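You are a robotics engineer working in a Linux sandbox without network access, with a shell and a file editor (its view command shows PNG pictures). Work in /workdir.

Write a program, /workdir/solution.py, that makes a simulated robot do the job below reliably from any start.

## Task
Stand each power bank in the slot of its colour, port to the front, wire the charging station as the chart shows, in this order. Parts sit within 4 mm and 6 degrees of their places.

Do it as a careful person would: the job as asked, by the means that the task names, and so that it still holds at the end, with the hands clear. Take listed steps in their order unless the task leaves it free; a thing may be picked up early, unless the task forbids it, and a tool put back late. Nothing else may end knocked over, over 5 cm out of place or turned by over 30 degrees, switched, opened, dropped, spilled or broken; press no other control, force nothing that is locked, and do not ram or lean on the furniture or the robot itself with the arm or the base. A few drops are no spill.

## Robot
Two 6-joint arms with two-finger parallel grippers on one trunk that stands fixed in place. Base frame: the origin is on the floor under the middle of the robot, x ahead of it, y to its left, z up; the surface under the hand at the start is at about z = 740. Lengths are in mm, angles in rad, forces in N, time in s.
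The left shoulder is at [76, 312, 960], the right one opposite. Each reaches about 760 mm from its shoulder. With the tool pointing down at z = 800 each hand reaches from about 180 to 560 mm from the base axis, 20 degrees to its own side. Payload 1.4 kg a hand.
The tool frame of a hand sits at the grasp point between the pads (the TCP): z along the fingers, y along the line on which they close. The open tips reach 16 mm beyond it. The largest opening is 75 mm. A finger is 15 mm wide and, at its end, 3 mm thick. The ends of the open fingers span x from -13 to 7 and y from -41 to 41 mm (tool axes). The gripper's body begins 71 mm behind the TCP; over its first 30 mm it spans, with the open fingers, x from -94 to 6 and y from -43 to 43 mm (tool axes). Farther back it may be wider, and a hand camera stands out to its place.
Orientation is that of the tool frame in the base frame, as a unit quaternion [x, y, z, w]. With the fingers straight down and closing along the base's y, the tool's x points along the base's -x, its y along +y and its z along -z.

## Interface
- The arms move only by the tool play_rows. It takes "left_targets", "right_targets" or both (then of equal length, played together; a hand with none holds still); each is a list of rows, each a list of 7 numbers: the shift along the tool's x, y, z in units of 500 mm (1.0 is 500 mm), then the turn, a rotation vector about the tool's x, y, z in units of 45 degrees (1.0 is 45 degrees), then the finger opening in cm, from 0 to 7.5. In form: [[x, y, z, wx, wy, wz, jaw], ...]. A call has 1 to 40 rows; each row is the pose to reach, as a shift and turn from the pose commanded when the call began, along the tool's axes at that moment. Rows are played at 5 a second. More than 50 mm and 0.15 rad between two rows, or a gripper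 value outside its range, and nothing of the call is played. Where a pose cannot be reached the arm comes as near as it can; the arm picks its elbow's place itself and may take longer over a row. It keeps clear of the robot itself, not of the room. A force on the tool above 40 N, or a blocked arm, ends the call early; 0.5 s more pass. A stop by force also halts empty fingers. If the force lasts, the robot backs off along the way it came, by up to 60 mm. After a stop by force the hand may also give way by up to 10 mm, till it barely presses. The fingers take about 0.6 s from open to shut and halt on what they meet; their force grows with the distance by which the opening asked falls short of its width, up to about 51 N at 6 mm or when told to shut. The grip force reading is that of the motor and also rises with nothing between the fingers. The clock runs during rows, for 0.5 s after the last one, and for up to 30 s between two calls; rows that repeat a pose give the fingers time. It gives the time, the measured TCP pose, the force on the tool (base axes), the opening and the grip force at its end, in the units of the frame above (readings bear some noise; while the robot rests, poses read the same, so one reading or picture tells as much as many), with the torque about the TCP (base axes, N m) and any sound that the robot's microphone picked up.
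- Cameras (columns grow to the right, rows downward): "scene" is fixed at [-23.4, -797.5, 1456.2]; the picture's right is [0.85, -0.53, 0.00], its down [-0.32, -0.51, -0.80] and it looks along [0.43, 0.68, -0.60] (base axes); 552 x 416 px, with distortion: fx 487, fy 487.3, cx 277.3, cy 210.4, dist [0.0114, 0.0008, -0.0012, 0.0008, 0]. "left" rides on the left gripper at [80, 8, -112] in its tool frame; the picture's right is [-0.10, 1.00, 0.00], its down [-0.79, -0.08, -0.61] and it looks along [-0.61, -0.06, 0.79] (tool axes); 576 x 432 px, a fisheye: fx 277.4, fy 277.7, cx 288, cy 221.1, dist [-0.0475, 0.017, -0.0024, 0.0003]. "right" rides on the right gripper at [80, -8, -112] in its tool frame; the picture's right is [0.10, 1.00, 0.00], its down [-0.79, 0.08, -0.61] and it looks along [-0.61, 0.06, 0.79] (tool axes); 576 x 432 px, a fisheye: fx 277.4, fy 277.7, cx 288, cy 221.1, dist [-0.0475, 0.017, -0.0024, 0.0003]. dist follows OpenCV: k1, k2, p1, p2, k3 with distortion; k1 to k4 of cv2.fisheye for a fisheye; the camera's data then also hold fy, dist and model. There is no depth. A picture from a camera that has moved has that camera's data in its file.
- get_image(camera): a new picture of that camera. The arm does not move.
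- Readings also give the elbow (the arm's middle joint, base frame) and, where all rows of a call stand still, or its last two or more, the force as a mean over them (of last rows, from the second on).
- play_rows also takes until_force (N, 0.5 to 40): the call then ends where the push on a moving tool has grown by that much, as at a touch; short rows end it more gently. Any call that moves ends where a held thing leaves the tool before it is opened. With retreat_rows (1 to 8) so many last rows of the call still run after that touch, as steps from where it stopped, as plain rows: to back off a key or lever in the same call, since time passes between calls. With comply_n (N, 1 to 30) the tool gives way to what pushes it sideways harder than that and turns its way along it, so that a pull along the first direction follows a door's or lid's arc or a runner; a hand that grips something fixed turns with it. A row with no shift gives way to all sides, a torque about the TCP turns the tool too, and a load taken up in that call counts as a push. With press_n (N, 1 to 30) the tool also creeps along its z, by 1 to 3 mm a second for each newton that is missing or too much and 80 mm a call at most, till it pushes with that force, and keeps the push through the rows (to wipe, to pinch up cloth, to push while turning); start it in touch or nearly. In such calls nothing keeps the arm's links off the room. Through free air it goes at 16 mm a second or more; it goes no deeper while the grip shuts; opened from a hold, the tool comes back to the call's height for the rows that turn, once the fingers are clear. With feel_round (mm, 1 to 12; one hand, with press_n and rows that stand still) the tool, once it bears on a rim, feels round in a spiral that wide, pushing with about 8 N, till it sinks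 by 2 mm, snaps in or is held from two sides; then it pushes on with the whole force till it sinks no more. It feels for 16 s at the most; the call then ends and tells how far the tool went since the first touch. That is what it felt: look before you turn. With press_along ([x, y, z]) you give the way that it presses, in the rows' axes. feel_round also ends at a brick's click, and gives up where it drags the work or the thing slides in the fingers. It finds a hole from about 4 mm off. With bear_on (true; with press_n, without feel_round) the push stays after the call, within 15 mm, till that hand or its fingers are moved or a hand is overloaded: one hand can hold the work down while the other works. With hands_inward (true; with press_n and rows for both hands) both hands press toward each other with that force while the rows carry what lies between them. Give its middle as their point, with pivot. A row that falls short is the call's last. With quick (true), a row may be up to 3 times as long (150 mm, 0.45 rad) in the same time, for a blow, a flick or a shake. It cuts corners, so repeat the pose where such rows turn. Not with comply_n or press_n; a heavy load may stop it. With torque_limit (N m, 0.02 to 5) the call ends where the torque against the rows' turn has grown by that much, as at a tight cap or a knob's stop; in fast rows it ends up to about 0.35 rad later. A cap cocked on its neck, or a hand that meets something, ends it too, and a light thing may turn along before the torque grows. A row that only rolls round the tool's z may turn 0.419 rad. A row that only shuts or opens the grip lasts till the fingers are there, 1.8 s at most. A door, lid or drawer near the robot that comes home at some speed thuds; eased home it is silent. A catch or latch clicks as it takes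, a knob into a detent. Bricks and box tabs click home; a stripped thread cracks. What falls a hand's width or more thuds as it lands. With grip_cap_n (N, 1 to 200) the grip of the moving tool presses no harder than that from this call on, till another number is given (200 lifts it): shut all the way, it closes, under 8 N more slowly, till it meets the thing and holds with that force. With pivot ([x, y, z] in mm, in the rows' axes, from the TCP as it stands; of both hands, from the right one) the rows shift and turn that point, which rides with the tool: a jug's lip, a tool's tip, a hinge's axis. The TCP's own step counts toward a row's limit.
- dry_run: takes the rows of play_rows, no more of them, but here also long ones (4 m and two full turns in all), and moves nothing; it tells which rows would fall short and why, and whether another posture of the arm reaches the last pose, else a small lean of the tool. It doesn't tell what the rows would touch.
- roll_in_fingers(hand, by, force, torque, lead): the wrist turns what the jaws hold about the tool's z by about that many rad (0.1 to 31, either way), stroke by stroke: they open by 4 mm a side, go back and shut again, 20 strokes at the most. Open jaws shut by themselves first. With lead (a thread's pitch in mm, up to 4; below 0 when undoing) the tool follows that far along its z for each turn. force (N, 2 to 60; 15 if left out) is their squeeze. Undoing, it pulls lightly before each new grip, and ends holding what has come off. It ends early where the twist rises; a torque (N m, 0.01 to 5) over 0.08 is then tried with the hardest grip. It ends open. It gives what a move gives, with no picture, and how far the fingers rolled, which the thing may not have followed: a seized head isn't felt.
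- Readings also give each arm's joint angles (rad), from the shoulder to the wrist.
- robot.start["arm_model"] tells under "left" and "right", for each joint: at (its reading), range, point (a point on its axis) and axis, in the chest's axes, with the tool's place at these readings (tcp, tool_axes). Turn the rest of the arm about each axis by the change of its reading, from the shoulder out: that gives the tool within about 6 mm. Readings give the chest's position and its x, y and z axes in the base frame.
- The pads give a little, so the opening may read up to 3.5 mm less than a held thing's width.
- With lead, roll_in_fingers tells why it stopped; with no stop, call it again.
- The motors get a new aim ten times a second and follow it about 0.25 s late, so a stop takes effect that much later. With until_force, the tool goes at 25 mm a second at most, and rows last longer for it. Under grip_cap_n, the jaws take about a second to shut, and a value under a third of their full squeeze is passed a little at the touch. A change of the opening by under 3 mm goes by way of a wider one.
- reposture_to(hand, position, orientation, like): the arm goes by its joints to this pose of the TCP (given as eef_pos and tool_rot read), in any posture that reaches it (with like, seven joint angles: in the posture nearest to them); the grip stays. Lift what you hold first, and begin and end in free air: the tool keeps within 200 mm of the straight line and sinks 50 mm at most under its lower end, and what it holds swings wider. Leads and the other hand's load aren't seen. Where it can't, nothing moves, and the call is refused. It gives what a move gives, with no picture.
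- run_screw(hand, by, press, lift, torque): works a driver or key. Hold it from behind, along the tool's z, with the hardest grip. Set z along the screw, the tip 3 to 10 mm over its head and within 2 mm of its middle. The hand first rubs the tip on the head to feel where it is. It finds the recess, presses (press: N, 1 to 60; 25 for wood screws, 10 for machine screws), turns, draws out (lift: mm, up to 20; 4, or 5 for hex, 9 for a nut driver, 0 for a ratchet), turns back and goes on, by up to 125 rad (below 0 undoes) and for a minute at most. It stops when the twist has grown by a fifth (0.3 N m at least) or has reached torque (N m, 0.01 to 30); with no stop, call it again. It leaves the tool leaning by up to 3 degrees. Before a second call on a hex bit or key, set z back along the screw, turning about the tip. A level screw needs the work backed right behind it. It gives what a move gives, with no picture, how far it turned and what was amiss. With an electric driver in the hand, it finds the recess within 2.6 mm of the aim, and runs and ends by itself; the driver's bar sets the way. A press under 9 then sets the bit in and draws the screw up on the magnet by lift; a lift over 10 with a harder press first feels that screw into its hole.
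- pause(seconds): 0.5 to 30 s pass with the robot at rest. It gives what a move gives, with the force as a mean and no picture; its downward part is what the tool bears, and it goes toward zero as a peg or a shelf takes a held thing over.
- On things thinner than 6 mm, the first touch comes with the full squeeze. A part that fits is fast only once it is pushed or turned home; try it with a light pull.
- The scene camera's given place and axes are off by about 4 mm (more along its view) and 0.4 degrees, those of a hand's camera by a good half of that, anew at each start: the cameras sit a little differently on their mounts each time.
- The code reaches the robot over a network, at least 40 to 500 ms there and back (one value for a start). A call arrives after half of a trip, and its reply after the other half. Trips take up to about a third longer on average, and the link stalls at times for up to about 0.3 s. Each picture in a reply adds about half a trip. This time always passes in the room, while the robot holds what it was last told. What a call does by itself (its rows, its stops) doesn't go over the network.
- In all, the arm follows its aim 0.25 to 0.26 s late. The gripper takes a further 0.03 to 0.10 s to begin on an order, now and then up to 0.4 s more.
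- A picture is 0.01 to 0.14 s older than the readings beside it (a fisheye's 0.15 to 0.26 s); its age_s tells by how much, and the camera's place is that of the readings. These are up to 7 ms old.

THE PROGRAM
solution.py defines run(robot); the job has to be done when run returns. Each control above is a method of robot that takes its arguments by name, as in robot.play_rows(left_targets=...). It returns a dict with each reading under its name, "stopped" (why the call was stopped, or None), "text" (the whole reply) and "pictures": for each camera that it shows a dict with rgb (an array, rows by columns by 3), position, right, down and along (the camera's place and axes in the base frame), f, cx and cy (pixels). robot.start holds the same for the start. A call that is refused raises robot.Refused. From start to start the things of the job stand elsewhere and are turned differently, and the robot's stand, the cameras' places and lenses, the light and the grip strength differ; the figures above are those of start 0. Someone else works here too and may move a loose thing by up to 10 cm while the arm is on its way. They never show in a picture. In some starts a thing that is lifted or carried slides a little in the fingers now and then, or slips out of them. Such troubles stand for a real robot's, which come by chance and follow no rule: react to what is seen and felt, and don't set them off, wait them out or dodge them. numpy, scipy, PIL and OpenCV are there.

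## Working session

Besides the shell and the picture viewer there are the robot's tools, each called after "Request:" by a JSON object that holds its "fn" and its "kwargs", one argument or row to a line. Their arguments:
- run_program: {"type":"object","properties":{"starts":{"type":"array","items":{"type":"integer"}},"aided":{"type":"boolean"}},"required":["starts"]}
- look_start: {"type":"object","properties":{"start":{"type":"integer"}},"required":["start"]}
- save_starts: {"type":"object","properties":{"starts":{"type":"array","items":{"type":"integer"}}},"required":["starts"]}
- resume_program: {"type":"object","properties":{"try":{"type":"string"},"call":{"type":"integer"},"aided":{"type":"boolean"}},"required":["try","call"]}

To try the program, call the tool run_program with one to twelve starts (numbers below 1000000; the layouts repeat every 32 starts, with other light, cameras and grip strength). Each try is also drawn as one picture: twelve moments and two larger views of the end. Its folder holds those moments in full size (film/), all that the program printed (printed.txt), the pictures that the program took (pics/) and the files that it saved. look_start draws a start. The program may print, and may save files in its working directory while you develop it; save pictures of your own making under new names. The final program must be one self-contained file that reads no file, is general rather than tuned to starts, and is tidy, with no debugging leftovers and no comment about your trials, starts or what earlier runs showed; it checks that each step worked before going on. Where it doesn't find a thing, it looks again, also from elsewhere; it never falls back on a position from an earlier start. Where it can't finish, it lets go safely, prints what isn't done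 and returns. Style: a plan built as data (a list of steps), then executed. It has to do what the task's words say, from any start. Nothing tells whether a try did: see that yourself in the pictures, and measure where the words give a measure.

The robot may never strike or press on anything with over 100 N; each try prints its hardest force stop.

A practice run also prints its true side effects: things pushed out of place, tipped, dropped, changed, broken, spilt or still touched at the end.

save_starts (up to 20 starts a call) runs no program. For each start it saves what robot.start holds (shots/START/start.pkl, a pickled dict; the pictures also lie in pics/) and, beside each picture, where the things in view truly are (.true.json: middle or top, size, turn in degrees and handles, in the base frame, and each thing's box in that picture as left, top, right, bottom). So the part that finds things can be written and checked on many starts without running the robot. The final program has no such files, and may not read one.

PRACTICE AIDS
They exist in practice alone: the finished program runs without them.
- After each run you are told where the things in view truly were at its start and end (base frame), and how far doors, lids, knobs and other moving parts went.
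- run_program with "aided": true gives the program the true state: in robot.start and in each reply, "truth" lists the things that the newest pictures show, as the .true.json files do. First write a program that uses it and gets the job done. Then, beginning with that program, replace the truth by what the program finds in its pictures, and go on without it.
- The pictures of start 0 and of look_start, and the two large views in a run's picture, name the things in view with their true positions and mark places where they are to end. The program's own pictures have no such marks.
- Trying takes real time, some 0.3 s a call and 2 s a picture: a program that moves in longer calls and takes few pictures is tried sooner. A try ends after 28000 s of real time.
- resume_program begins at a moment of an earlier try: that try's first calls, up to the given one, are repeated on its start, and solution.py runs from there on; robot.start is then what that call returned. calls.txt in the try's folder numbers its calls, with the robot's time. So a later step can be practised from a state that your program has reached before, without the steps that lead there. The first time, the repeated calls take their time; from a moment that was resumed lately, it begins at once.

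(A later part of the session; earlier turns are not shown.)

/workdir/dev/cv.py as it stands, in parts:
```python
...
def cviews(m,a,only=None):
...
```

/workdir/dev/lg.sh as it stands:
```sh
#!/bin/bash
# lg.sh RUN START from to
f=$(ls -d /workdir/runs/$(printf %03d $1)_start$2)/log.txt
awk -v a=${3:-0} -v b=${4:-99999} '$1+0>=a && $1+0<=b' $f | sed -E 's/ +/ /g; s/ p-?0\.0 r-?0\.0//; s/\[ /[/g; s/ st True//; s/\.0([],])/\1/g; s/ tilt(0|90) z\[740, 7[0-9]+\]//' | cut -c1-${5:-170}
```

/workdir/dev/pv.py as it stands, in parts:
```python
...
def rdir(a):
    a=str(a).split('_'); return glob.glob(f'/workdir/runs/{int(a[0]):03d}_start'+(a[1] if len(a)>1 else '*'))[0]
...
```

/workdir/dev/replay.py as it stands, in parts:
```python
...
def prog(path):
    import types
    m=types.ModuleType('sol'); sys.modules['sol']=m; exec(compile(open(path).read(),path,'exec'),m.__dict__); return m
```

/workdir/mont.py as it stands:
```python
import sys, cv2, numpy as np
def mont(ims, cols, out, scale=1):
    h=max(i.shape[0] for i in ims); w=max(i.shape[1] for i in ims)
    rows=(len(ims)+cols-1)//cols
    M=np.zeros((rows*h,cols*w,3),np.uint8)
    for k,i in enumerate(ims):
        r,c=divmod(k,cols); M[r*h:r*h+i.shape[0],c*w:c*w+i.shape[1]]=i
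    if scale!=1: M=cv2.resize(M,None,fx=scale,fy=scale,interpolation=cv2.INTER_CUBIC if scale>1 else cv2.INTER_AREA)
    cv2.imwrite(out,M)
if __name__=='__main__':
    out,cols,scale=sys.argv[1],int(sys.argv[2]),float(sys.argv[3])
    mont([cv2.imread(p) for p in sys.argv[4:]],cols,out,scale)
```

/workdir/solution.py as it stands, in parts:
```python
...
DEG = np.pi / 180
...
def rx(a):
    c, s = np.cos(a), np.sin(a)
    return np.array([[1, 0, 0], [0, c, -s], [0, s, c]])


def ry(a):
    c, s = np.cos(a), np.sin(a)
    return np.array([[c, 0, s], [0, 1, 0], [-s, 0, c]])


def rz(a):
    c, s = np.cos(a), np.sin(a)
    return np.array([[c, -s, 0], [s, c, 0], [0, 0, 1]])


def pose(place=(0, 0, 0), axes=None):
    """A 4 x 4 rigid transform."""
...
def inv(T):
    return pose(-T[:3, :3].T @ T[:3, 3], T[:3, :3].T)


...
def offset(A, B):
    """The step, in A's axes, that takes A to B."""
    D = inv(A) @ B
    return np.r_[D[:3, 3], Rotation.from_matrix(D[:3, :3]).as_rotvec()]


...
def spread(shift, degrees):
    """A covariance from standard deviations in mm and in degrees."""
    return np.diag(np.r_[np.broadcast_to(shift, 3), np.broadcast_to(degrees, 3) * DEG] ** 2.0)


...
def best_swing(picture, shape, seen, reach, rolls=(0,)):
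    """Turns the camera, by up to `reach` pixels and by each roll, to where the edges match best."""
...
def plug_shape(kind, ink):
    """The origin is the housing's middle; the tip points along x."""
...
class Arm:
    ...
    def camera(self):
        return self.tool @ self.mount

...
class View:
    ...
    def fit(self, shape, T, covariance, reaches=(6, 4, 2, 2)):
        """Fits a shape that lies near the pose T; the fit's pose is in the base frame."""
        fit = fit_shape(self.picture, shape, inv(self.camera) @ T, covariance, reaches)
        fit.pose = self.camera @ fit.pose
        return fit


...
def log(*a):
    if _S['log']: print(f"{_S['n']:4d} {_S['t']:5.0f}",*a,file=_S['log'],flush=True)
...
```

```bash
cd /workdir && dev/lg.sh 17 13 16 | grep -E "===|TROUBLE|STOPPED|rest |draw|rub|TOUCH|see_held|lay|see_seated|found|see_again True.*fit 0\.[0-7]" | cut -c1-130
```

```text
 17 39 found blue bank [-104.9 189.7 27.8] h-2.0 231 turn 2 | true power [404, 249, 768] h178
 24 51 rest blue bank [-126. 96. 28.] h45.0 [392.3 154. 774.3] yaw-136 lean-15 roll-0
 26 58 see_held True fit 0.87/40 change [-1. -0.1 -0.9 -0. 0.3 -0.2] open 21.7
 32 71 found blue bank [-131.5 98.4 27.6] h44.8 231 turn -45 | true power [379, 158, 768] h45
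 39 85 see_held True fit 0.69/34 change [0.3 0.1 -0. -0.1 -0. 0.2] open 21.7
 49 104 === stand red bank
 51 109 found red bank [22.4 404.1 27.5] h12.1 232 turn -12 | true power [531, 464, 768] h12
 60 128 see_held True fit 0.95/45 change [-2.5 0.2 1.3 -0.1 -0.4 0.1] open 21.7
 70 146 === stand green bank
 72 152 found green bank [70.7 533.2 27.7] h-48.7 238 turn 49 | true power [574, 592, 768] h-49
 80 171 see_held True fit 0.96/48 change [1. 0.2 0.8 -0. -0.7 -0.1] open 21.7
 90 190 === connect red large plug hub 1
 92 192 found red large plug [-134.7 267.8 4.2] h-76.7 265 turn 77 | true large [375, 327, 744] h-76
 99 210 see_held True fit 0.82/11 change [0.9 -0. 0.2 0. 0.5 -0. ] open 14.8
 101 213 see_held True fit 0.84/12 change [0. -0. -0. 0. 0.1 -0. ] open 14.8
 102 216 TOUCH large hub 1 [0.59 0.24 -0.28]
 107 227 === connect red small plug red bank
 109 230 found red small plug [-98.5 245.2 4.2] h58.8 278 turn -59 | true small [411, 304, 744] h59
 116 244 see_held False fit 0.26/5 change [0. 0. 0. 0. 0. 0.] open 11.8
 119 251 TOUCH small red bank [-0.15 -0.37 -1.4 ]
 123 258 === connect green small plug green bank
 126 265 found green small plug [-72.6 -293.4 4.2] h50.8 228 turn -51 | true small [436, -234, 744] h51
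 131 276 rest green small plug [-126. 140. 4.5] h15.0 [391.8 197.5 744.7] yaw14 lean-33 roll0
 139 300 found green small plug [-118.2 141.6 4.1] h34.4 232 turn -34 | true small [390, 201, 745] h34 tilt86 z[740, 751]
 146 313 see_held False fit 0.14/1 change [0. 0. 0. 0. 0. 0.] open 11.8
 149 319 TOUCH small green bank [-0.77 -0.37 -0.6 ]
 153 327 === connect green large plug hub 2
 155 331 found green large plug [-131.6 -0.7 4.2] h-79.2 261 turn 79 | true large [378, 59, 744] h-79
 162 346 see_held True fit 0.85/12 change [3.1 -0. 0.7 0. 0.5 -0. ] open 14.8
 164 349 see_held True fit 0.94/16 change [0. 0. 0.1 -0. -0.1 0. ] open 14.8
 165 352 TOUCH large hub 2 [-0.85 -0.69 -0.49]
 169 359 === connect blue large plug hub 3
 171 364 found blue large plug [194.7 313.7 4.2] h-79.7 231 turn 80 | true large [704, 375, 744] h-80
 171 364 draw_out left [11.3 1.1 -11.3] yaw6 lean-45 roll0 step [-140. 0. 0.]
 175 375 rub miss [-3.9 -2.8 -7.6] F [6.9, 0.1, -1.7]
 180 386 found blue large plug [188.7 312.4 4.2] h-81.1 229 turn 81 | true large [701, 374, 744] h-82
 180 386 draw_out left [11.3 1.1 -11.3] yaw6 lean-45 roll0 step [-140. 0. 0.]
 184 398 rub miss [-3.4 -3.3 -7.4] F [5.9, 0.1, -1]
 189 408 found blue large plug [186.2 312. 4.2] h-81.8 232 turn 82 | true large [694, 373, 744] h-83
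 189 408 draw_out left [11.3 1.1 -11.3] yaw6 lean-45 roll0 step [-140. 0. 0.]
 193 420 rub miss [-1.5 -3.9 -6.8] F [6, -0.2, 0.1]
 198 431 found blue large plug [184.7 312.8 4.2] h-83.1 235 turn 83 | true large [691, 373, 744] h-84
 198 431 draw_out left [11.3 1.1 -11.3] yaw6 lean-45 roll0 step [-140. 0. 0.]
 202 440 STOPPED stopped in row 5 (left hand): the force on the tool passed its limit at 40 N (the readings are from after the sto
 204 441 TROUBLE in rub : stopped in row 5 (left hand): the force on the tool passed its limit at 40 N (the readings are from afte
 204 441 === connect blue large plug hub 3
 206 444 found blue large plug [178.3 313.6 4.2] h-83.1 233 turn 83 | true large [686, 373, 744] h-85
 206 444 draw_out left [11.3 1.2 -11.3] yaw6 lean-45 roll0 step [-140. 0. 0.]
 210 455 rub miss [-3.1 -2.8 -6.2] F [5.9, 0, -1.4]
 215 466 found blue large plug [171.4 313.1 4.2] h-86.9 234 turn 87 | true large [676, 373, 744] h-88
 215 466 draw_out left [9.1 0.9 -13.1] yaw6 lean-35 roll0 step [-140. 0. 0.]
 219 478 rub miss [-2.2 -3. -6.9] F [7.7, -0.6, -1.5]
 224 488 found blue large plug [157.2 311.3 4.2] h-91.9 233 turn 92 | true large [664, 372, 744] h-93
 224 488 draw_out left [9.1 0.9 -13.1] yaw6 lean-35 roll0 step [-140. 0. 0.]
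 228 500 rub miss [-1.7 -4.4 -7. ] F [5.5, 0.4, 0.1]
 233 510 found blue large plug [152.9 310.8 4.2] h-95.8 233 turn 96 | true large [658, 372, 744] h-95
 233 510 draw_out left [9.1 0.9 -13.1] yaw6 lean-35 roll0 step [-140. 0. 0.]
 237 522 rub miss [-1.4 -3.9 -6.5] F [6.5, 0.2, -0.7]
 242 531 found blue large plug [140.5 310.9 4.2] h-101.8 231 turn 102 | true large [647, 372, 744] h-101
 242 531 draw_out left [9.1 1. -13.1] yaw6 lean-35 roll0 step [-110. 0. 0.]
 246 542 rub miss [-1. -2. -6.7] F [6, -0.2, -0.2]
 251 551 found blue large plug [123.2 312.6 4.2] h-105.8 233 turn 106 | true large [632, 373, 744] h-107
 257 568 rest blue large plug [-82. 272. 4.5] h-75.0 [437.7 329.8 745. ] yaw104 lean-21 roll-0
 264 588 found blue large plug [-82.8 271.2 4.2] h-72.7 234 turn 73 | true large [427, 331, 744] h-73
 269 599 lay
 273 616 see_held True fit 0.84/12 change [1. 0. 0.2 0. 0.5 -0. ] open 14.8
 275 620 see_held True fit 0.87/13 change [0. 0. 0.1 0. -0.7 -0. ] open 14.8
 276 623 TOUCH large hub 3 [0.13 -0.74 -0.54]
 280 630 === connect blue small plug blue bank
 282 634 found blue small plug [-152.4 229.9 4.2] h86.3 268 turn -86 | true small [358, 288, 744] h85
 289 649 see_held False fit 0.23/3 change [0. 0. 0. 0. 0. 0.] open 11.8
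 292 656 TOUCH small blue bank [-0.04 -1.4 -2.32]
 296 663 === connect yellow large plug hub DOCK
 299 672 found yellow large plug [53.7 -335.1 4.2] h88.8 230 turn -89 | true large [565, -278, 744] h88
 304 683 lay
 308 702 see_held True fit 0.82/11 change [-0.3 -0. -0.2 -0. 1.3 0. ] open 14.8
 310 705 see_held True fit 0.82/11 change [0.1 -0. 0. 0. 0.1 -0. ] open 14.8
 311 708 TOUCH large hub DOCK [-3.66 -0.39 -1.55]
 315 715 === connect yellow small plug dock
 317 719 found yellow small plug [-162.7 -304.7 4.1] h-107.7 260 turn 108 | true small [347, -243, 744] h-107
 325 744 see_held False fit 1.00/7 change [0. 0. 0. 0. 0. 0.] open 11.8
 327 748 see_held False fit 0.97/7 change [0. 0. 0. 0. 0. 0.] open 11.8
 328 750 TOUCH small dock [-2.64 -2.81 -2.3 ]
 330 756 TOUCH small dock [-2.93 -1.29 -0.72]
 334 763 === connect black round plug hub IN
 337 774 found black round plug [211.9 -327.7 5.2] h98.9 231 turn -99 | no truth
 337 774 found black round plug [250.6 -319. 5.2] h99.7 263 turn -100 | true round [762, -262, 745] h103
 337 774 draw_out right [11.3 0.4 -11.3] yaw2 lean-45 roll0 step [-140. 0. 0.]
 341 785 rub miss [-2.8 -1.5 -9.5] F [5.8, 0.2, -1.3]
 348 800 found black round plug [212.9 -328.3 5.2] h99.1 231 turn -99 | no truth
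 348 800 found black round plug [251.4 -319.8 5.2] h98.9 265 turn -99 | true round [762, -262, 745] h103
 348 800 draw_out right [11.3 0.4 -11.3] yaw2 lean-45 roll0 step [-140. 0. 0.]
 352 811 rub miss [-4.6 -1. -9.4] F [6.3, -0.3, -0.9]
 357 821 found black round plug [214. -327. 5.2] h100.1 266 turn -100 | true round [762, -262, 745] h103
 357 821 found black round plug [250.8 -318.5 5.2] h101.1 291 turn -101 | true round [762, -262, 745] h103
 357 821 draw_out right [11.3 0.4 -11.3] yaw2 lean-45 roll0 step [-140. 0. 0.]
 361 834 rub miss [-2.9 -1. -9.8] F [6.3, -0.4, -0.5]
 366 845 found black round plug [251.5 -318.2 5.2] h105.3 288 turn -105 | true round [762, -262, 745] h103
 366 845 found black round plug [215.2 -326.6 5.2] h100.1 266 turn -100 | true round [762, -262, 745] h103
 366 845 TROUBLE in way_to_draw : no way to get at the black round plug
 366 845 === connect black round plug hub IN
 368 849 found black round plug [250.3 -320.4 5.2] h98.4 262 turn -98 | true round [762, -262, 745] h103
 368 849 found black round plug [213.9 -328.7 5.2] h98.0 229 turn -98 | no truth
 368 849 TROUBLE in way_to_draw : no way to get at the black round plug
 368 849 === connect black round plug hub IN
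 370 852 found black round plug [214. -328.7 5.2] h98.1 234 turn -98 | no truth
 370 852 found black round plug [250.4 -320.3 5.2] h112.6 261 turn -113 | true round [762, -262, 745] h103
 370 852 draw_out right [11.3 0.4 -11.3] yaw2 lean-45 roll0 step [-140. 0. 0.]
 374 863 rub miss [-2.8 -1.9 -9.6] F [6.7, -1.5, -0.6]
 381 878 found black round plug [214.1 -327.1 5.2] h98.7 202 turn -99 | true round [762, -262, 745] h103
 381 878 found black round plug [250.3 -318.9 5.2] h98.9 232 turn -99 | true round [762, -262, 745] h103
 381 878 draw_out right [11.3 0.4 -11.3] yaw2 lean-45 roll0 step [-140. 0. 0.]
 385 890 rub miss [-4. -1. -9.6] F [5.5, -0.7, -0.8]
 390 900 found black round plug [215.1 -326.5 5.2] h100.4 270 turn -100 | true round [762, -262, 745] h103
 390 900 found black round plug [251.4 -318.1 5.2] h105.6 291 turn -106 | true round [762, -262, 745] h103
 390 900 draw_out right [11.3 0.4 -11.3] yaw2 lean-45 roll0 step [-140. 0. 0.]
 394 913 rub miss [-4.3 -2.3 -9.6] F [6.2, -0.3, -0.8]
 399 924 found black round plug [214.8 -326.2 5.2] h100.3 268 turn -100 | true round [762, -262, 745] h103
 399 924 found black round plug [251.2 -318.3 5.2] h100.8 292 turn -101 | true round [762, -262, 745] h103
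 399 924 draw_out right [11.3 0.4 -11.3] yaw2 lean-45 roll0 step [-140. 0. 0.]
 403 936 rub miss [-5.2 -2.2 -9.5] F [6, -1.5, -0.4]
 410 951 found black round plug [214.3 -327.5 5.2] h98.4 203 turn -98 | true round [762, -262, 745] h103
 410 951 found black round plug [250.7 -319.5 5.2] h99.0 233 turn -99 | true round [762, -262, 745] h103
 410 951 draw_out right [11.3 0.4 -11.3] yaw2 lean-45 roll0 step [-140. 0. 0.]
 414 963 rub miss [-3.7 -0.7 -9.7] F [6.2, 0.2, -1]
 419 973 found black round plug [215. -326.1 5.2] h100.4 267 turn -100 | true round [762, -262, 745] h103
 419 973 found black round plug [251.3 -317.6 5.2] h100.4 291 turn -100 | true round [762, -262, 745] h103
 419 973 draw_out right [11.3 0.4 -11.3] yaw2 lean-45 roll0 step [-140. 0. 0.]
 423 986 rub miss [-3.8 -1. -9.4] F [5.8, 0.1, -1.3]
 428 996 found black round plug [216.2 -326.3 5.2] h99.5 234 turn -100 | true round [762, -262, 745] h103
 428 996 found black round plug [251.4 -318.6 5.2] h101.1 260 turn -101 | true round [762, -262, 745] h103
 428 996 draw_out right [11.3 0.4 -11.3] yaw2 lean-45 roll0 step [-140. 0. 0.]
 432 1009 rub miss [-5.8 -2.2 -9.7] F [5.5, -0.8, -1]
 439 1024 found black round plug [250.5 -319.9 5.2] h99.2 232 turn -99 | true round [762, -262, 745] h103
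 439 1024 found black round plug [215.3 -327.6 5.2] h98.9 203 turn -99 | true round [762, -262, 745] h103
 439 1024 TROUBLE in way_to_draw : no way to get at the black round plug
 439 1024 === connect black round plug supply
 441 1028 found black round plug [215.1 -328.2 5.2] h97.7 230 turn -98 | true round [762, -262, 745] h103
 441 1028 found black round plug [250.3 -320.6 5.2] h98.5 262 turn -99 | true round [762, -262, 745] h103
 441 1028 draw_out right [11.3 0.4 -11.3] yaw2 lean-45 roll0 step [-140. 0. 0.]
 445 1039 rub miss [-3.6 -0.5 -9.7] F [6, -0.9, -1.3]
 452 1054 found black round plug [216.7 -327.3 5.2] h98.2 232 turn -98 | true round [762, -262, 745] h103
 452 1054 found black round plug [251.2 -319.6 5.2] h99.6 263 turn -100 | true round [762, -262, 745] h103
 452 1054 draw_out right [11.3 0.4 -11.3] yaw2 lean-45 roll0 step [-140. 0. 0.]
 456 1065 rub miss [-5.4 -1.4 -9.7] F [5.7, 0, -1.6]
 461 1076 found black round plug [216.7 -326.2 5.2] h99.4 267 turn -99 | true round [762, -262, 745] h103
 461 1076 found black round plug [250.5 -318.2 5.2] h105.6 288 turn -106 | true round [762, -262, 745] h103
 461 1076 draw_out right [11.3 0.4 -11.3] yaw2 lean-45 roll0 step [-140. 0. 0.]
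 465 1088 rub miss [-4.3 -1.4 -9.6] F [6.1, -0.8, -0.1]
 470 1098 found black round plug [250.8 -318.4 5.2] h101.9 255 turn -102 | true round [762, -262, 745] h103
 470 1098 found black round plug [217.8 -325.9 5.2] h98.9 229 turn -99 | true round [762, -262, 745] h103
 470 1098 TROUBLE in way_to_draw : no way to get at the black round plug
 470 1098 === connect black round plug supply
 472 1102 found black round plug [250.8 -320.8 5.2] h98.6 260 turn -99 | true round [762, -262, 745] h103
 472 1102 found black round plug [217.6 -327.8 5.2] h97.2 231 turn -97 | true round [762, -262, 745] h103
 472 1102 TROUBLE in way_to_draw : no way to get at the black round plug
 472 1102 === connect black round plug supply
 474 1106 found black round plug [217.6 -328.4 5.2] h92.6 233 turn -93 | true round [762, -262, 745] h103
 474 1106 found black round plug [250.6 -320.6 5.2] h98.7 261 turn -99 | true round [762, -262, 745] h103
 474 1106 draw_out right [11.3 0.4 -11.3] yaw2 lean-45 roll0 step [-140. 0. 0.]
 478 1117 rub miss [-4.3 -1.7 -9.7] F [5.2, -0.8, -0.5]
 485 1132 found black round plug [251.4 -319.5 5.2] h99.1 261 turn -99 | true round [762, -262, 745] h103
 485 1132 found black round plug [218.1 -326.9 5.2] h97.3 232 turn -97 | true round [762, -262, 745] h103
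 485 1132 TROUBLE in way_to_draw : no way to get at the black round plug
 488 1142 see_seated red bank False fit 0.30/18 [1.3 -0.3 -0. 0. -0. 0.2] | true small [496, 307, 774] h1 tilt91 z[769, 779]
 488 1142 see_seated green bank False fit 0.22/15 [0.3 -0.3 0. -0. 0. 0.2] | true small [496, 259, 774] h0 tilt90 z[769, 779]
 488 1142 see_seated blue bank False fit 0.38/23 [0.9 -0.6 0.1 0. 0. 0.1] | true small [497, 211, 773] h1 tilt92 z[768, 779]
 490 1145 see_seated hub 1 True fit 0.92/54 [0.4 0.4 -0. 0.1 0.1 0.2] | true large [497, 136, 772] h0 tilt90 z[767, 777]
 490 1145 see_seated hub 2 True fit 0.91/54 [0.3 0.4 -0.1 -0.1 0. -0.3] | true large [497, 98, 772] h0 tilt91 z[767, 777]
 490 1145 see_seated hub 3 True fit 0.92/55 [0.4 0.2 -0.1 -0.1 0. -0.1] | true large [497, 60, 772] h0 tilt90 z[767, 777]
 490 1145 see_seated hub DOCK True fit 0.94/60 [-0.2 -0. -0.1 0. 0. -0.3] | true large [497, 22, 772] h0 tilt91 z[767, 777]
 493 1155 see_seated dock True fit 0.85/43 [-0.2 0.7 0.1 0.1 0. 0.1] | true small [496, -105, 772] h0 tilt89 z[767, 777]
```

View /workdir/v/a.png

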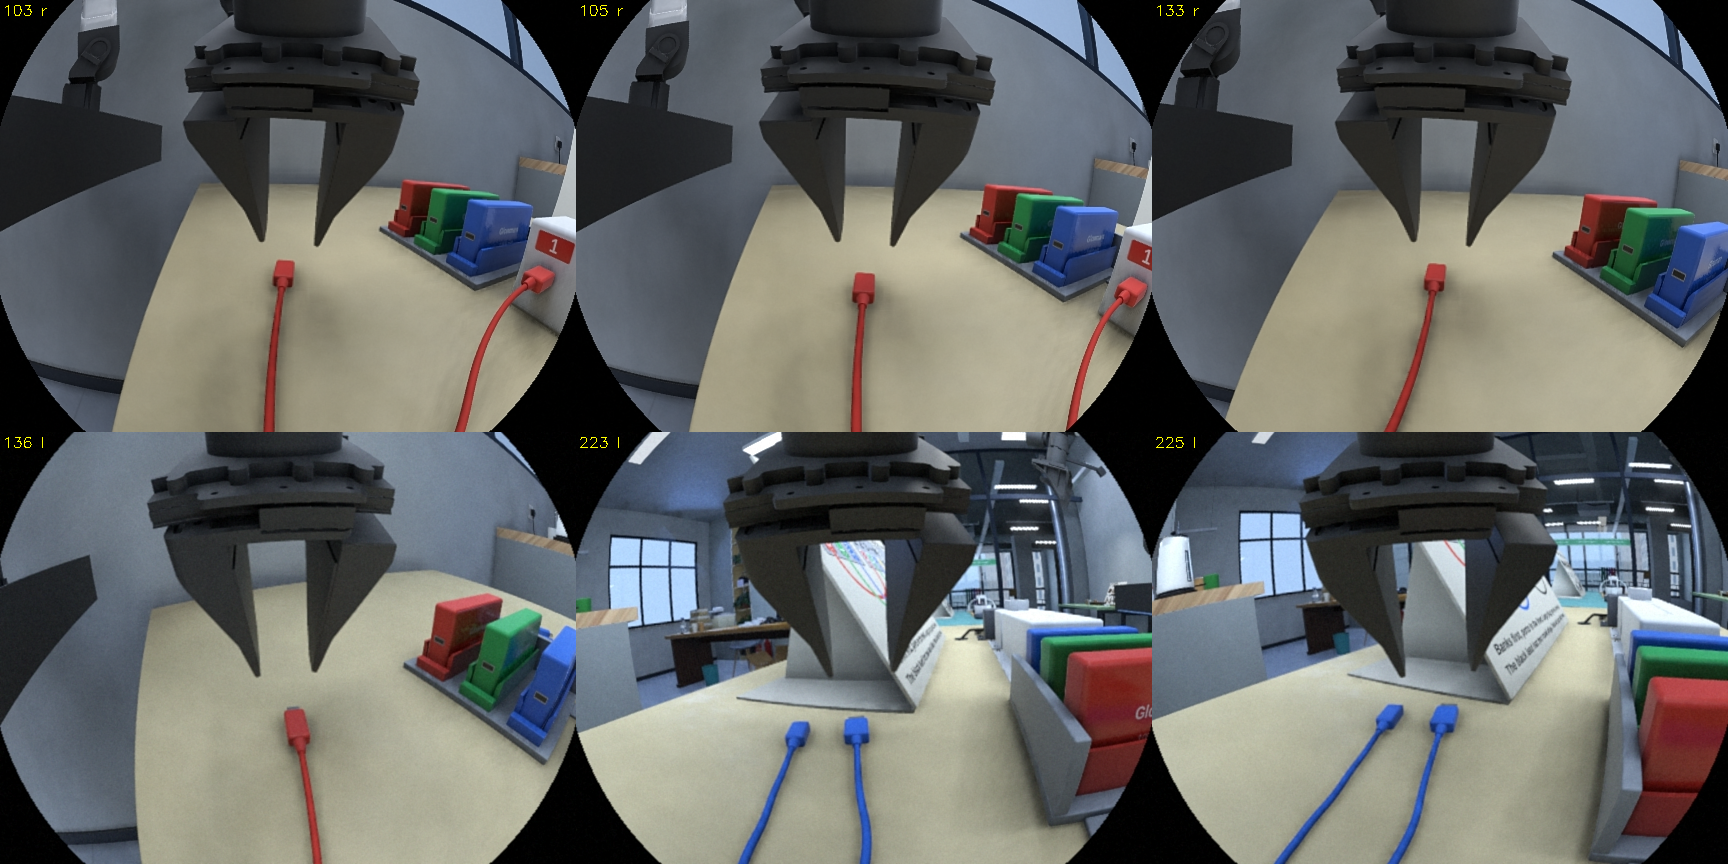

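```bash
cd /workdir && python3 dev/pv.py 17_8 4 3.2 220,150,350,260 378 380 589 591 607 153 346 348
```

```text
(no output)
```

View /workdir/v/a.png

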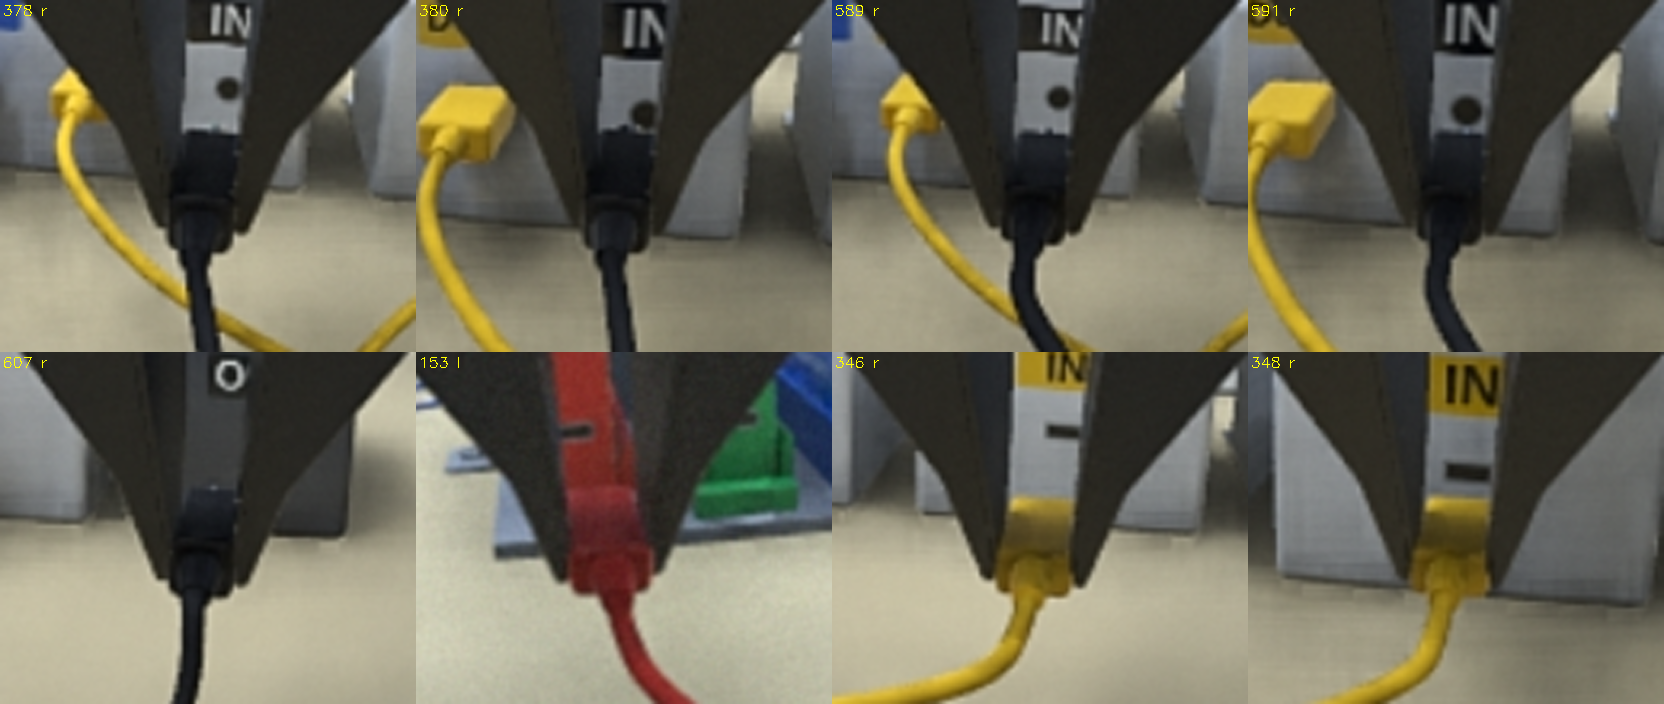

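```bash
cd /workdir && cat dev/cv.py dev/replay.py dev/ed.py; cat dev/snap.py | head -30; cat mont.py
```

```text
# cached views: for n,v,truth in cviews(m,'16_2'): ...
from replay import *
import os
def cviews(m,a,only=None):
    R=recs(a); f=rdir(a)+'/views.pkl'
    if os.path.exists(f):
        D={}; F=open(f,'rb')
        while True:
            try: n,d=pickle.load(F); D[n]=d
            except Exception: break
    else: D=pickle.load(open(f'/workdir/v/views_{a}.pkl','rb'))
    for n,d in D.items():
        if only and not (only(n,d) if callable(only) else n in only): continue
        r=dec(R[n][2]); p=m.Picture(r['pictures'][d['hand']]); p.clear=np.unpackbits(d['clear'])[:p.clear.size].reshape(p.clear.shape)
        v=m.View(p,d['camera']); v.__dict__.update({k:x for k,x in d.items() if k!='clear'}); v.n=n; v.truth=r.get('truth') or []
        yield v
# replays a recorded run through a program file:  from replay import *; g=prog(path); r=Replay('9'); g['_run'](r)
from pv import *
class Done(BaseException): pass
class Replay:
    class Refused(Exception): pass
    def __init__(s,a,stop=None,check=True): s.R=recs(a); s.start=dec(s.R[0][2]); s.n=0; s.stop=stop; s.check=check
    def __getattr__(s,name):
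        def call(**k):
            s.n+=1
            if s.n>=len(s.R) or (s.stop and s.n>s.stop): raise Done
            n,k0,r=s.R[s.n]
            if n!=name: print('DIVERGED at',s.n,n,name); raise Done
            if isinstance(r,str): raise s.Refused(r)
            return dec(r)
        return call
def prog(path):
    import types
    m=types.ModuleType('sol'); sys.modules['sol']=m; exec(compile(open(path).read(),path,'exec'),m.__dict__); return m
import os,re; os.chdir('/workdir')
def sub(f,a,b):
    f='src/'+[x for x in os.listdir('src') if x.startswith(f)][0] if f[0].isdigit() else f
    s=open(f).read(); assert s.count(a)==1,(f,a,s.count(a)); open(f,'w').write(s.replace(a,b))
def func(f,name,new):
    """replace a function or method (with decorators) by new text"""
    f='src/'+[x for x in os.listdir('src') if x.startswith(f)][0]
    L=open(f).read().split('\n'); i=[k for k,l in enumerate(L) if re.match(rf'\s*def {name}\(',l)]; assert len(i)==1,(name,i); i=i[0]
    ind=len(L[i])-len(L[i].lstrip()); j=i+1
    while j<len(L) and (not L[j].strip() or len(L[j])-len(L[j].lstrip())>ind): j+=1
    while not L[j-1].strip(): j-=1
    while L[i-1].strip().startswith('@'): i-=1
    new=new.strip('\n').split('\n') if new.strip() else []
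    if not new:
        while j<len(L) and not L[j].strip() and j<len(L)-2: j+=1
    open(f,'w').write('\n'.join(L[:i]+new+L[j:]))
# snap.py RUN N : state of the program just before call N+1 -> v/snap.pkl
from replay import *
import io,contextlib
def snapshot(a,n):
    m=prog(rdir(a)+'/solution.py'); ws=[]; oi=m.Workplace.__init__
    def init(s,*a): oi(s,*a); ws.append(s)
    m.Workplace.__init__=init; r=Replay(a,n)
    try:
        with contextlib.redirect_stdout(io.StringIO()): m._run(r)
    except Done: pass
    w=ws[0]; T=w.things(); ix=lambda t:None if t is None else T.index(t)
    return dict(b=(w.bearings.state,w.bearings.covariance),active=w.active and w.active.hand,bare=w.bare,chart=w.chart,tangled=w.tangled,last_places={ix(t):p for t,p in w.last_places.items()},
      arms={h:{**{k:v for k,v in a.__dict__.items() if k in('aim','jaw','learnt','mount','hold')},'held':ix(a.held)} for h,a in w.arms.items()},
      things=[{k:v for k,v in t.__dict__.items() if k not in('shape',)} for t in T],last=[x[2] for x in r.R[:n+1] if isinstance(x[2],dict) and 'left_eef_pos' in x[2]][-1])
if __name__=='__main__': pickle.dump(snapshot(sys.argv[1],int(sys.argv[2])),open('/workdir/v/snap.pkl','wb'))
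import sys, cv2, numpy as np
def mont(ims, cols, out, scale=1):
    h=max(i.shape[0] for i in ims); w=max(i.shape[1] for i in ims)
    rows=(len(ims)+cols-1)//cols
    M=np.zeros((rows*h,cols*w,3),np.uint8)
    for k,i in enumerate(ims):
        r,c=divmod(k,cols); M[r*h:r*h+i.shape[0],c*w:c*w+i.shape[1]]=i
    if scale!=1: M=cv2.resize(M,None,fx=scale,fy=scale,interpolation=cv2.INTER_CUBIC if scale>1 else cv2.INTER_AREA)
    cv2.imwrite(out,M)
if __name__=='__main__':
    out,cols,scale=sys.argv[1],int(sys.argv[2]),float(sys.argv[3])
    mont([cv2.imread(p) for p in sys.argv[4:]],cols,out,scale)
```

```bash
cd /workdir && cat > dev/t8.py <<'E'
from cv import *
import re,io,contextlib
m=prog('/workdir/solution.py'); DEG=m.DEG; np.set_printoptions(precision=1,suppress=True,linewidth=200)
def parse(l):
    x=re.search(r'\[([^\]]+)\] h(\S+) p(\S+) r(\S+)',l); p=np.array(x[1].split(),float); h,pp,r=(float(x[i])*DEG for i in(2,3,4))
    return m.pose(p,m.rz(h)@m.ry(pp)@m.rx(r))
def hovers(a):
    out={}; last={}
    for l in open(rdir(a)+'/log.txt'):
        w=l.split()
        if len(w)>3 and w[2]=='found': last=dict(ink={'black':'dark'}.get(w[3],w[3]),kind=w[4],T=parse(l)) if not(last and last.get('n')==w[0]) else last; last['n']=w[0]
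        if len(w)>3 and w[2]=='see_again': out[int(w[0])]=dict(last,line=l)
    return out
if __name__=='__main__':
  for a in sys.argv[1:]:
    H=hovers(a)
    for v in cviews(m,a,set(H)):
        h=H[v.n]
        if h['kind']=='bank': continue
        T=v.W@h['T']; sh=m.plug_shape(h['kind'],h['ink']); s=inv=m.inv(v.camera)@T
        s=m.best_swing(v.picture,sh,s,25)
        f=v.fit(sh,v.camera@s,m.spread(6,(4,4,6)),(5,3,2,2,2))
        o=m.offset(T,f.pose); print(a,v.n,v.hand[0],h['kind'],h['ink'],'st',v.st,f'{f.share:.2f}/{f.found:.0f}',o[:3],o[3:]/DEG,'sd',np.sqrt(np.diag(np.linalg.inv(f.information+1e-6*np.eye(6))))[:3])
E
python3 dev/t8.py 17_8 17_13
```

```text
17_8 86 l large red st True 0.99/59 [ 2.8 -0.  -0.6] [-0.8 -0.5  0.2] sd [3.  0.2 2.5]
17_8 103 r small red st False 0.96/41 [3.7 3.5 4.7] [ 0.1 -1.4  0.6] sd [5.5 0.3 3. ]
17_8 105 r small red st False 0.96/43 [3.  3.3 4.5] [ 0.4 -1.9  0.7] sd [2.4 0.2 1.4]
17_8 115 r small red st False 0.96/41 [4.2 3.6 4.7] [ 0.2 -1.6  0.5] sd [5.5 0.3 3. ]
17_8 117 r small red st False 0.96/43 [2.9 3.3 4.8] [ 0.7 -1.6  0.8] sd [2.4 0.2 1.4]
17_8 120 l small red st True 1.00/53 [-2.  -0.7 -0.7] [ 0.4 -0.7  0.2] sd [2.8 0.2 2. ]
17_8 133 r small red st False 0.96/42 [4.3 3.6 4.7] [ 0.5 -1.3  0.4] sd [5.1 0.3 2.8]
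17_8 136 l small red st True 0.98/51 [ 2.   0.2 -0.9] [-0.3 -0.8  0.6] sd [3.5 0.4 3.5]
17_8 148 l small red st True 0.96/44 [ 0.8  0.1 -0.2] [-0.1 -0.9  0.3] sd [4.9 0.3 3.7]
17_8 166 r small green st True 0.95/52 [1.5 0.8 0.1] [-0.1  0.   0.3] sd [2.7 1.4 2.1]
17_8 183 l large green st True 0.99/58 [ 0.  -0.1  0.8] [-0.7 -0.2 -1.5] sd [2.  0.2 1.4]
17_8 195 l large green st True 0.99/56 [ 0.5 -0.4  0.2] [ 0.4  0.5 -0.2] sd [3.2 0.2 2.1]
17_8 207 l large green st True 0.99/58 [ 1.7  0.  -1.1] [-0.1  0.1  0.6] sd [3.  0.2 2.1]
17_8 223 l large blue st False 0.96/48 [ 6.6  6.5 -5.3] [-0.1 -0.5 -2.1] sd [2.4 0.2 1.2]
17_8 225 l large blue st False 0.94/50 [ 8.2  5.  -6. ] [ 0.1 -0.5 -2.5] sd [3.  0.6 1.7]
17_8 237 l large blue st False 0.66/34 [ 1.8  1.7 -2. ] [-0.  -0.8 -3.2] sd [5.6 0.2 2.7]
17_8 239 l large blue st False 0.68/35 [ 2.1  0.9 -2.5] [-0.5 -0.8 -3.7] sd [5.  0.3 2.4]
17_8 263 l large blue st True 0.80/42 [-2.2  0.9  5.6] [ 1.3 -2.4 -0.4] sd [5.  0.4 4. ]
17_8 265 l large blue st True 0.85/46 [-0.4  0.4  4.1] [-0.4 -2.9  0. ] sd [3.5 0.6 3.2]
17_8 279 l large blue st True 0.95/50 [ 5.2 -0.5 -0.8] [0.3 3.7 2.1] sd [3.1 0.3 1.8]
17_8 295 l small blue st True 0.97/46 [ 2.7  0.3 -0.7] [-0.7 -1.1  1.2] sd [5.  0.4 3.7]
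17_8 312 r large yellow st True 0.96/52 [ 4.7  0.6 -2.1] [-0.3 -1.3  0.1] sd [2.6 0.6 1.9]
17_8 329 r small yellow st True 0.98/45 [ 2.7 -1.1 -0.1] [ 1.7  0.9 -0.3] sd [9.3 6.3 0.6]
17_8 341 r small yellow st True 0.95/43 [ 3.2  0.4 -1.5] [ 0.7 -0.1  0.1] sd [5.7 0.4 4.1]
17_8 359 r round dark st False 0.97/41 [ 1.9 -1.4 -1.7] [0.3 0.  0. ] sd [7.3 0.4 5.6]
17_8 371 r round dark st True 0.97/40 [1.3 1.1 1.3] [ 0.  -0.7  0.9] sd [7.4 0.3 5.4]
17_8 584 r round dark st True 0.99/42 [ 1.4  0.6 -0. ] [ 0.7 -0.3  0.2] sd [6.9 0.3 5. ]
17_8 601 r round dark st True 1.00/42 [ 2.6 -0.  -0.3] [ 1.2 -0.  -0.4] sd [7.3 0.4 4.7]
17_13 94 l large red st True 0.99/59 [ 1.9 -0.2 -1.2] [-0.3 -0.5  0.8] sd [2.1 0.2 1.5]
17_13 111 l small red st True 0.96/45 [ 2.1 -0.4 -1. ] [-1.2 -2.   0.5] sd [4.8 0.3 3.7]
17_13 128 r small green st True 0.96/47 [-0.2  0.2  0.2] [-0.2 -1.3 -0. ] sd [5.  0.2 3.8]
17_13 141 l small green st True 0.97/44 [ 1.6 -0.3 -0.8] [ 0.2  1.3 -0.4] sd [5.1 0.3 3.5]
17_13 157 l large green st True 0.99/58 [ 0.9  0.3 -0.9] [-0.1 -0.1  0.5] sd [3.1 0.2 2.2]
17_13 173 l large blue st False 0.96/63 [-0.1  0.8 -0.5] [-0.1 -0.1 -0.7] sd [0.4 2.5 1.3]
17_13 182 l large blue st False 0.96/61 [-0.1  2.9 -0.5] [-0.3 -0.2 -1.1] sd [0.5 3.6 1.9]
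17_13 191 l large blue st False 0.96/62 [-0.8 -0.6 -1.4] [-0.2  0.  -1.6] sd [0.3 2.6 1.3]
17_13 200 l large blue st False 0.96/62 [-0.2 -1.7 -0.4] [ 0.2  0.1 -1.1] sd [0.3 2.7 1.4]
17_13 208 l large blue st False 0.96/62 [0.7 0.5 0.7] [ 0.3 -0.1 -1.7] sd [0.2 2.6 1.4]
17_13 217 l large blue st False 0.94/59 [ 0.  -1.6  0.6] [ 0.7 -0.  -0.8] sd [0.2 2.7 2.1]
17_13 226 l large blue st False 0.92/47 [-0.3 -0.6  0.4] [ 0.9  0.7 -0.2] sd [0.8 4.3 3.4]
17_13 235 l large blue st False 0.93/49 [-1.2 -1.4  0.1] [1.2 0.1 1. ] sd [0.7 3.  2.3]
17_13 244 l large blue st False 0.91/46 [-0.4 -0.8 -1.1] [0.9 0.2 0.5] sd [1.6 4.7 3.6]
17_13 253 l large blue st False 0.90/49 [-5.   1.3 -1.9] [ 0.2  0.  -0.4] sd [2.  0.9 2.1]
17_13 266 l large blue st True 0.96/54 [ 0.8 -0.4 -0.4] [-0.1 -1.2  0.1] sd [2.2 0.2 1.5]
17_13 284 l small blue st False 0.97/46 [ 1.7 -1.3 -0.3] [-0.4 -1.7 -0.8] sd [4.9 0.2 3.6]
17_13 301 r large yellow st False 0.97/57 [-0.1  1.2 -2.8] [ 0.3 -0.5 -0.8] sd [2.1 0.2 1.5]
17_13 320 l small yellow st False 0.96/43 [ 4.  -5.6 -1.3] [-1.8 -0.2 -0.6] sd [5.4 0.3 3.2]
17_13 339 r round dark st False 0.97/45 [-0.1 -4.1 -2.3] [0.6 0.9 1.6] sd [0.5 3.6 1.9]
17_13 350 r round dark st False 0.97/46 [-1.  -3.8 -2.4] [0.8 0.5 0.9] sd [0.7 4.5 2.4]
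17_13 359 r round dark st False 0.97/45 [-1.9 -3.3 -2. ] [ 0.8 -0.2 -0. ] sd [0.5 3.9 2. ]
17_13 372 r round dark st False 0.96/44 [ 0.2 -3.8 -2.2] [1.  0.3 0.8] sd [0.5 3.9 2. ]
17_13 383 r round dark st False 0.97/46 [-1.4 -3.9 -2.4] [1.  0.3 0.7] sd [0.4 3.3 1.8]
17_13 392 r round dark st False 0.96/45 [-2.  -2.9 -2.4] [ 0.6 -0.1 -0.2] sd [0.5 3.6 2. ]
17_13 401 r round dark st False 0.97/51 [-2.9 -2.9 -2.2] [ 0.6 -0.3 -0.5] sd [0.3 3.4 1.9]
17_13 412 r round dark st False 0.97/45 [-0.9 -3.2 -2.5] [1.2 0.3 0.8] sd [0.5 4.1 2.1]
17_13 421 r round dark st False 0.96/50 [-2.3 -2.2 -1.9] [ 0.2 -0.6 -0.6] sd [0.3 3.4 1.9]
17_13 430 r round dark st False 0.96/50 [-2.5 -2.6 -1.9] [ 0.1 -0.1 -0.9] sd [0.3 3.6 2. ]
17_13 443 r round dark st False 0.96/51 [-0.1 -4.1 -2.5] [ 0.5 -0.2  1.6] sd [0.3 3.6 1.9]
17_13 454 r round dark st False 0.97/51 [ 0.7 -3.5 -2.7] [ 0.9 -0.4  0.9] sd [0.3 3.8 2. ]
17_13 463 r round dark st False 0.97/51 [-2.2 -4.1 -2.3] [ 1.1 -0.3 -0.6] sd [0.3 3.6 1.9]
17_13 476 r round dark st False 0.96/50 [ 0.7 -3.5 -2.4] [1.5 1.3 2.9] sd [0.6 6.1 3.2]
```

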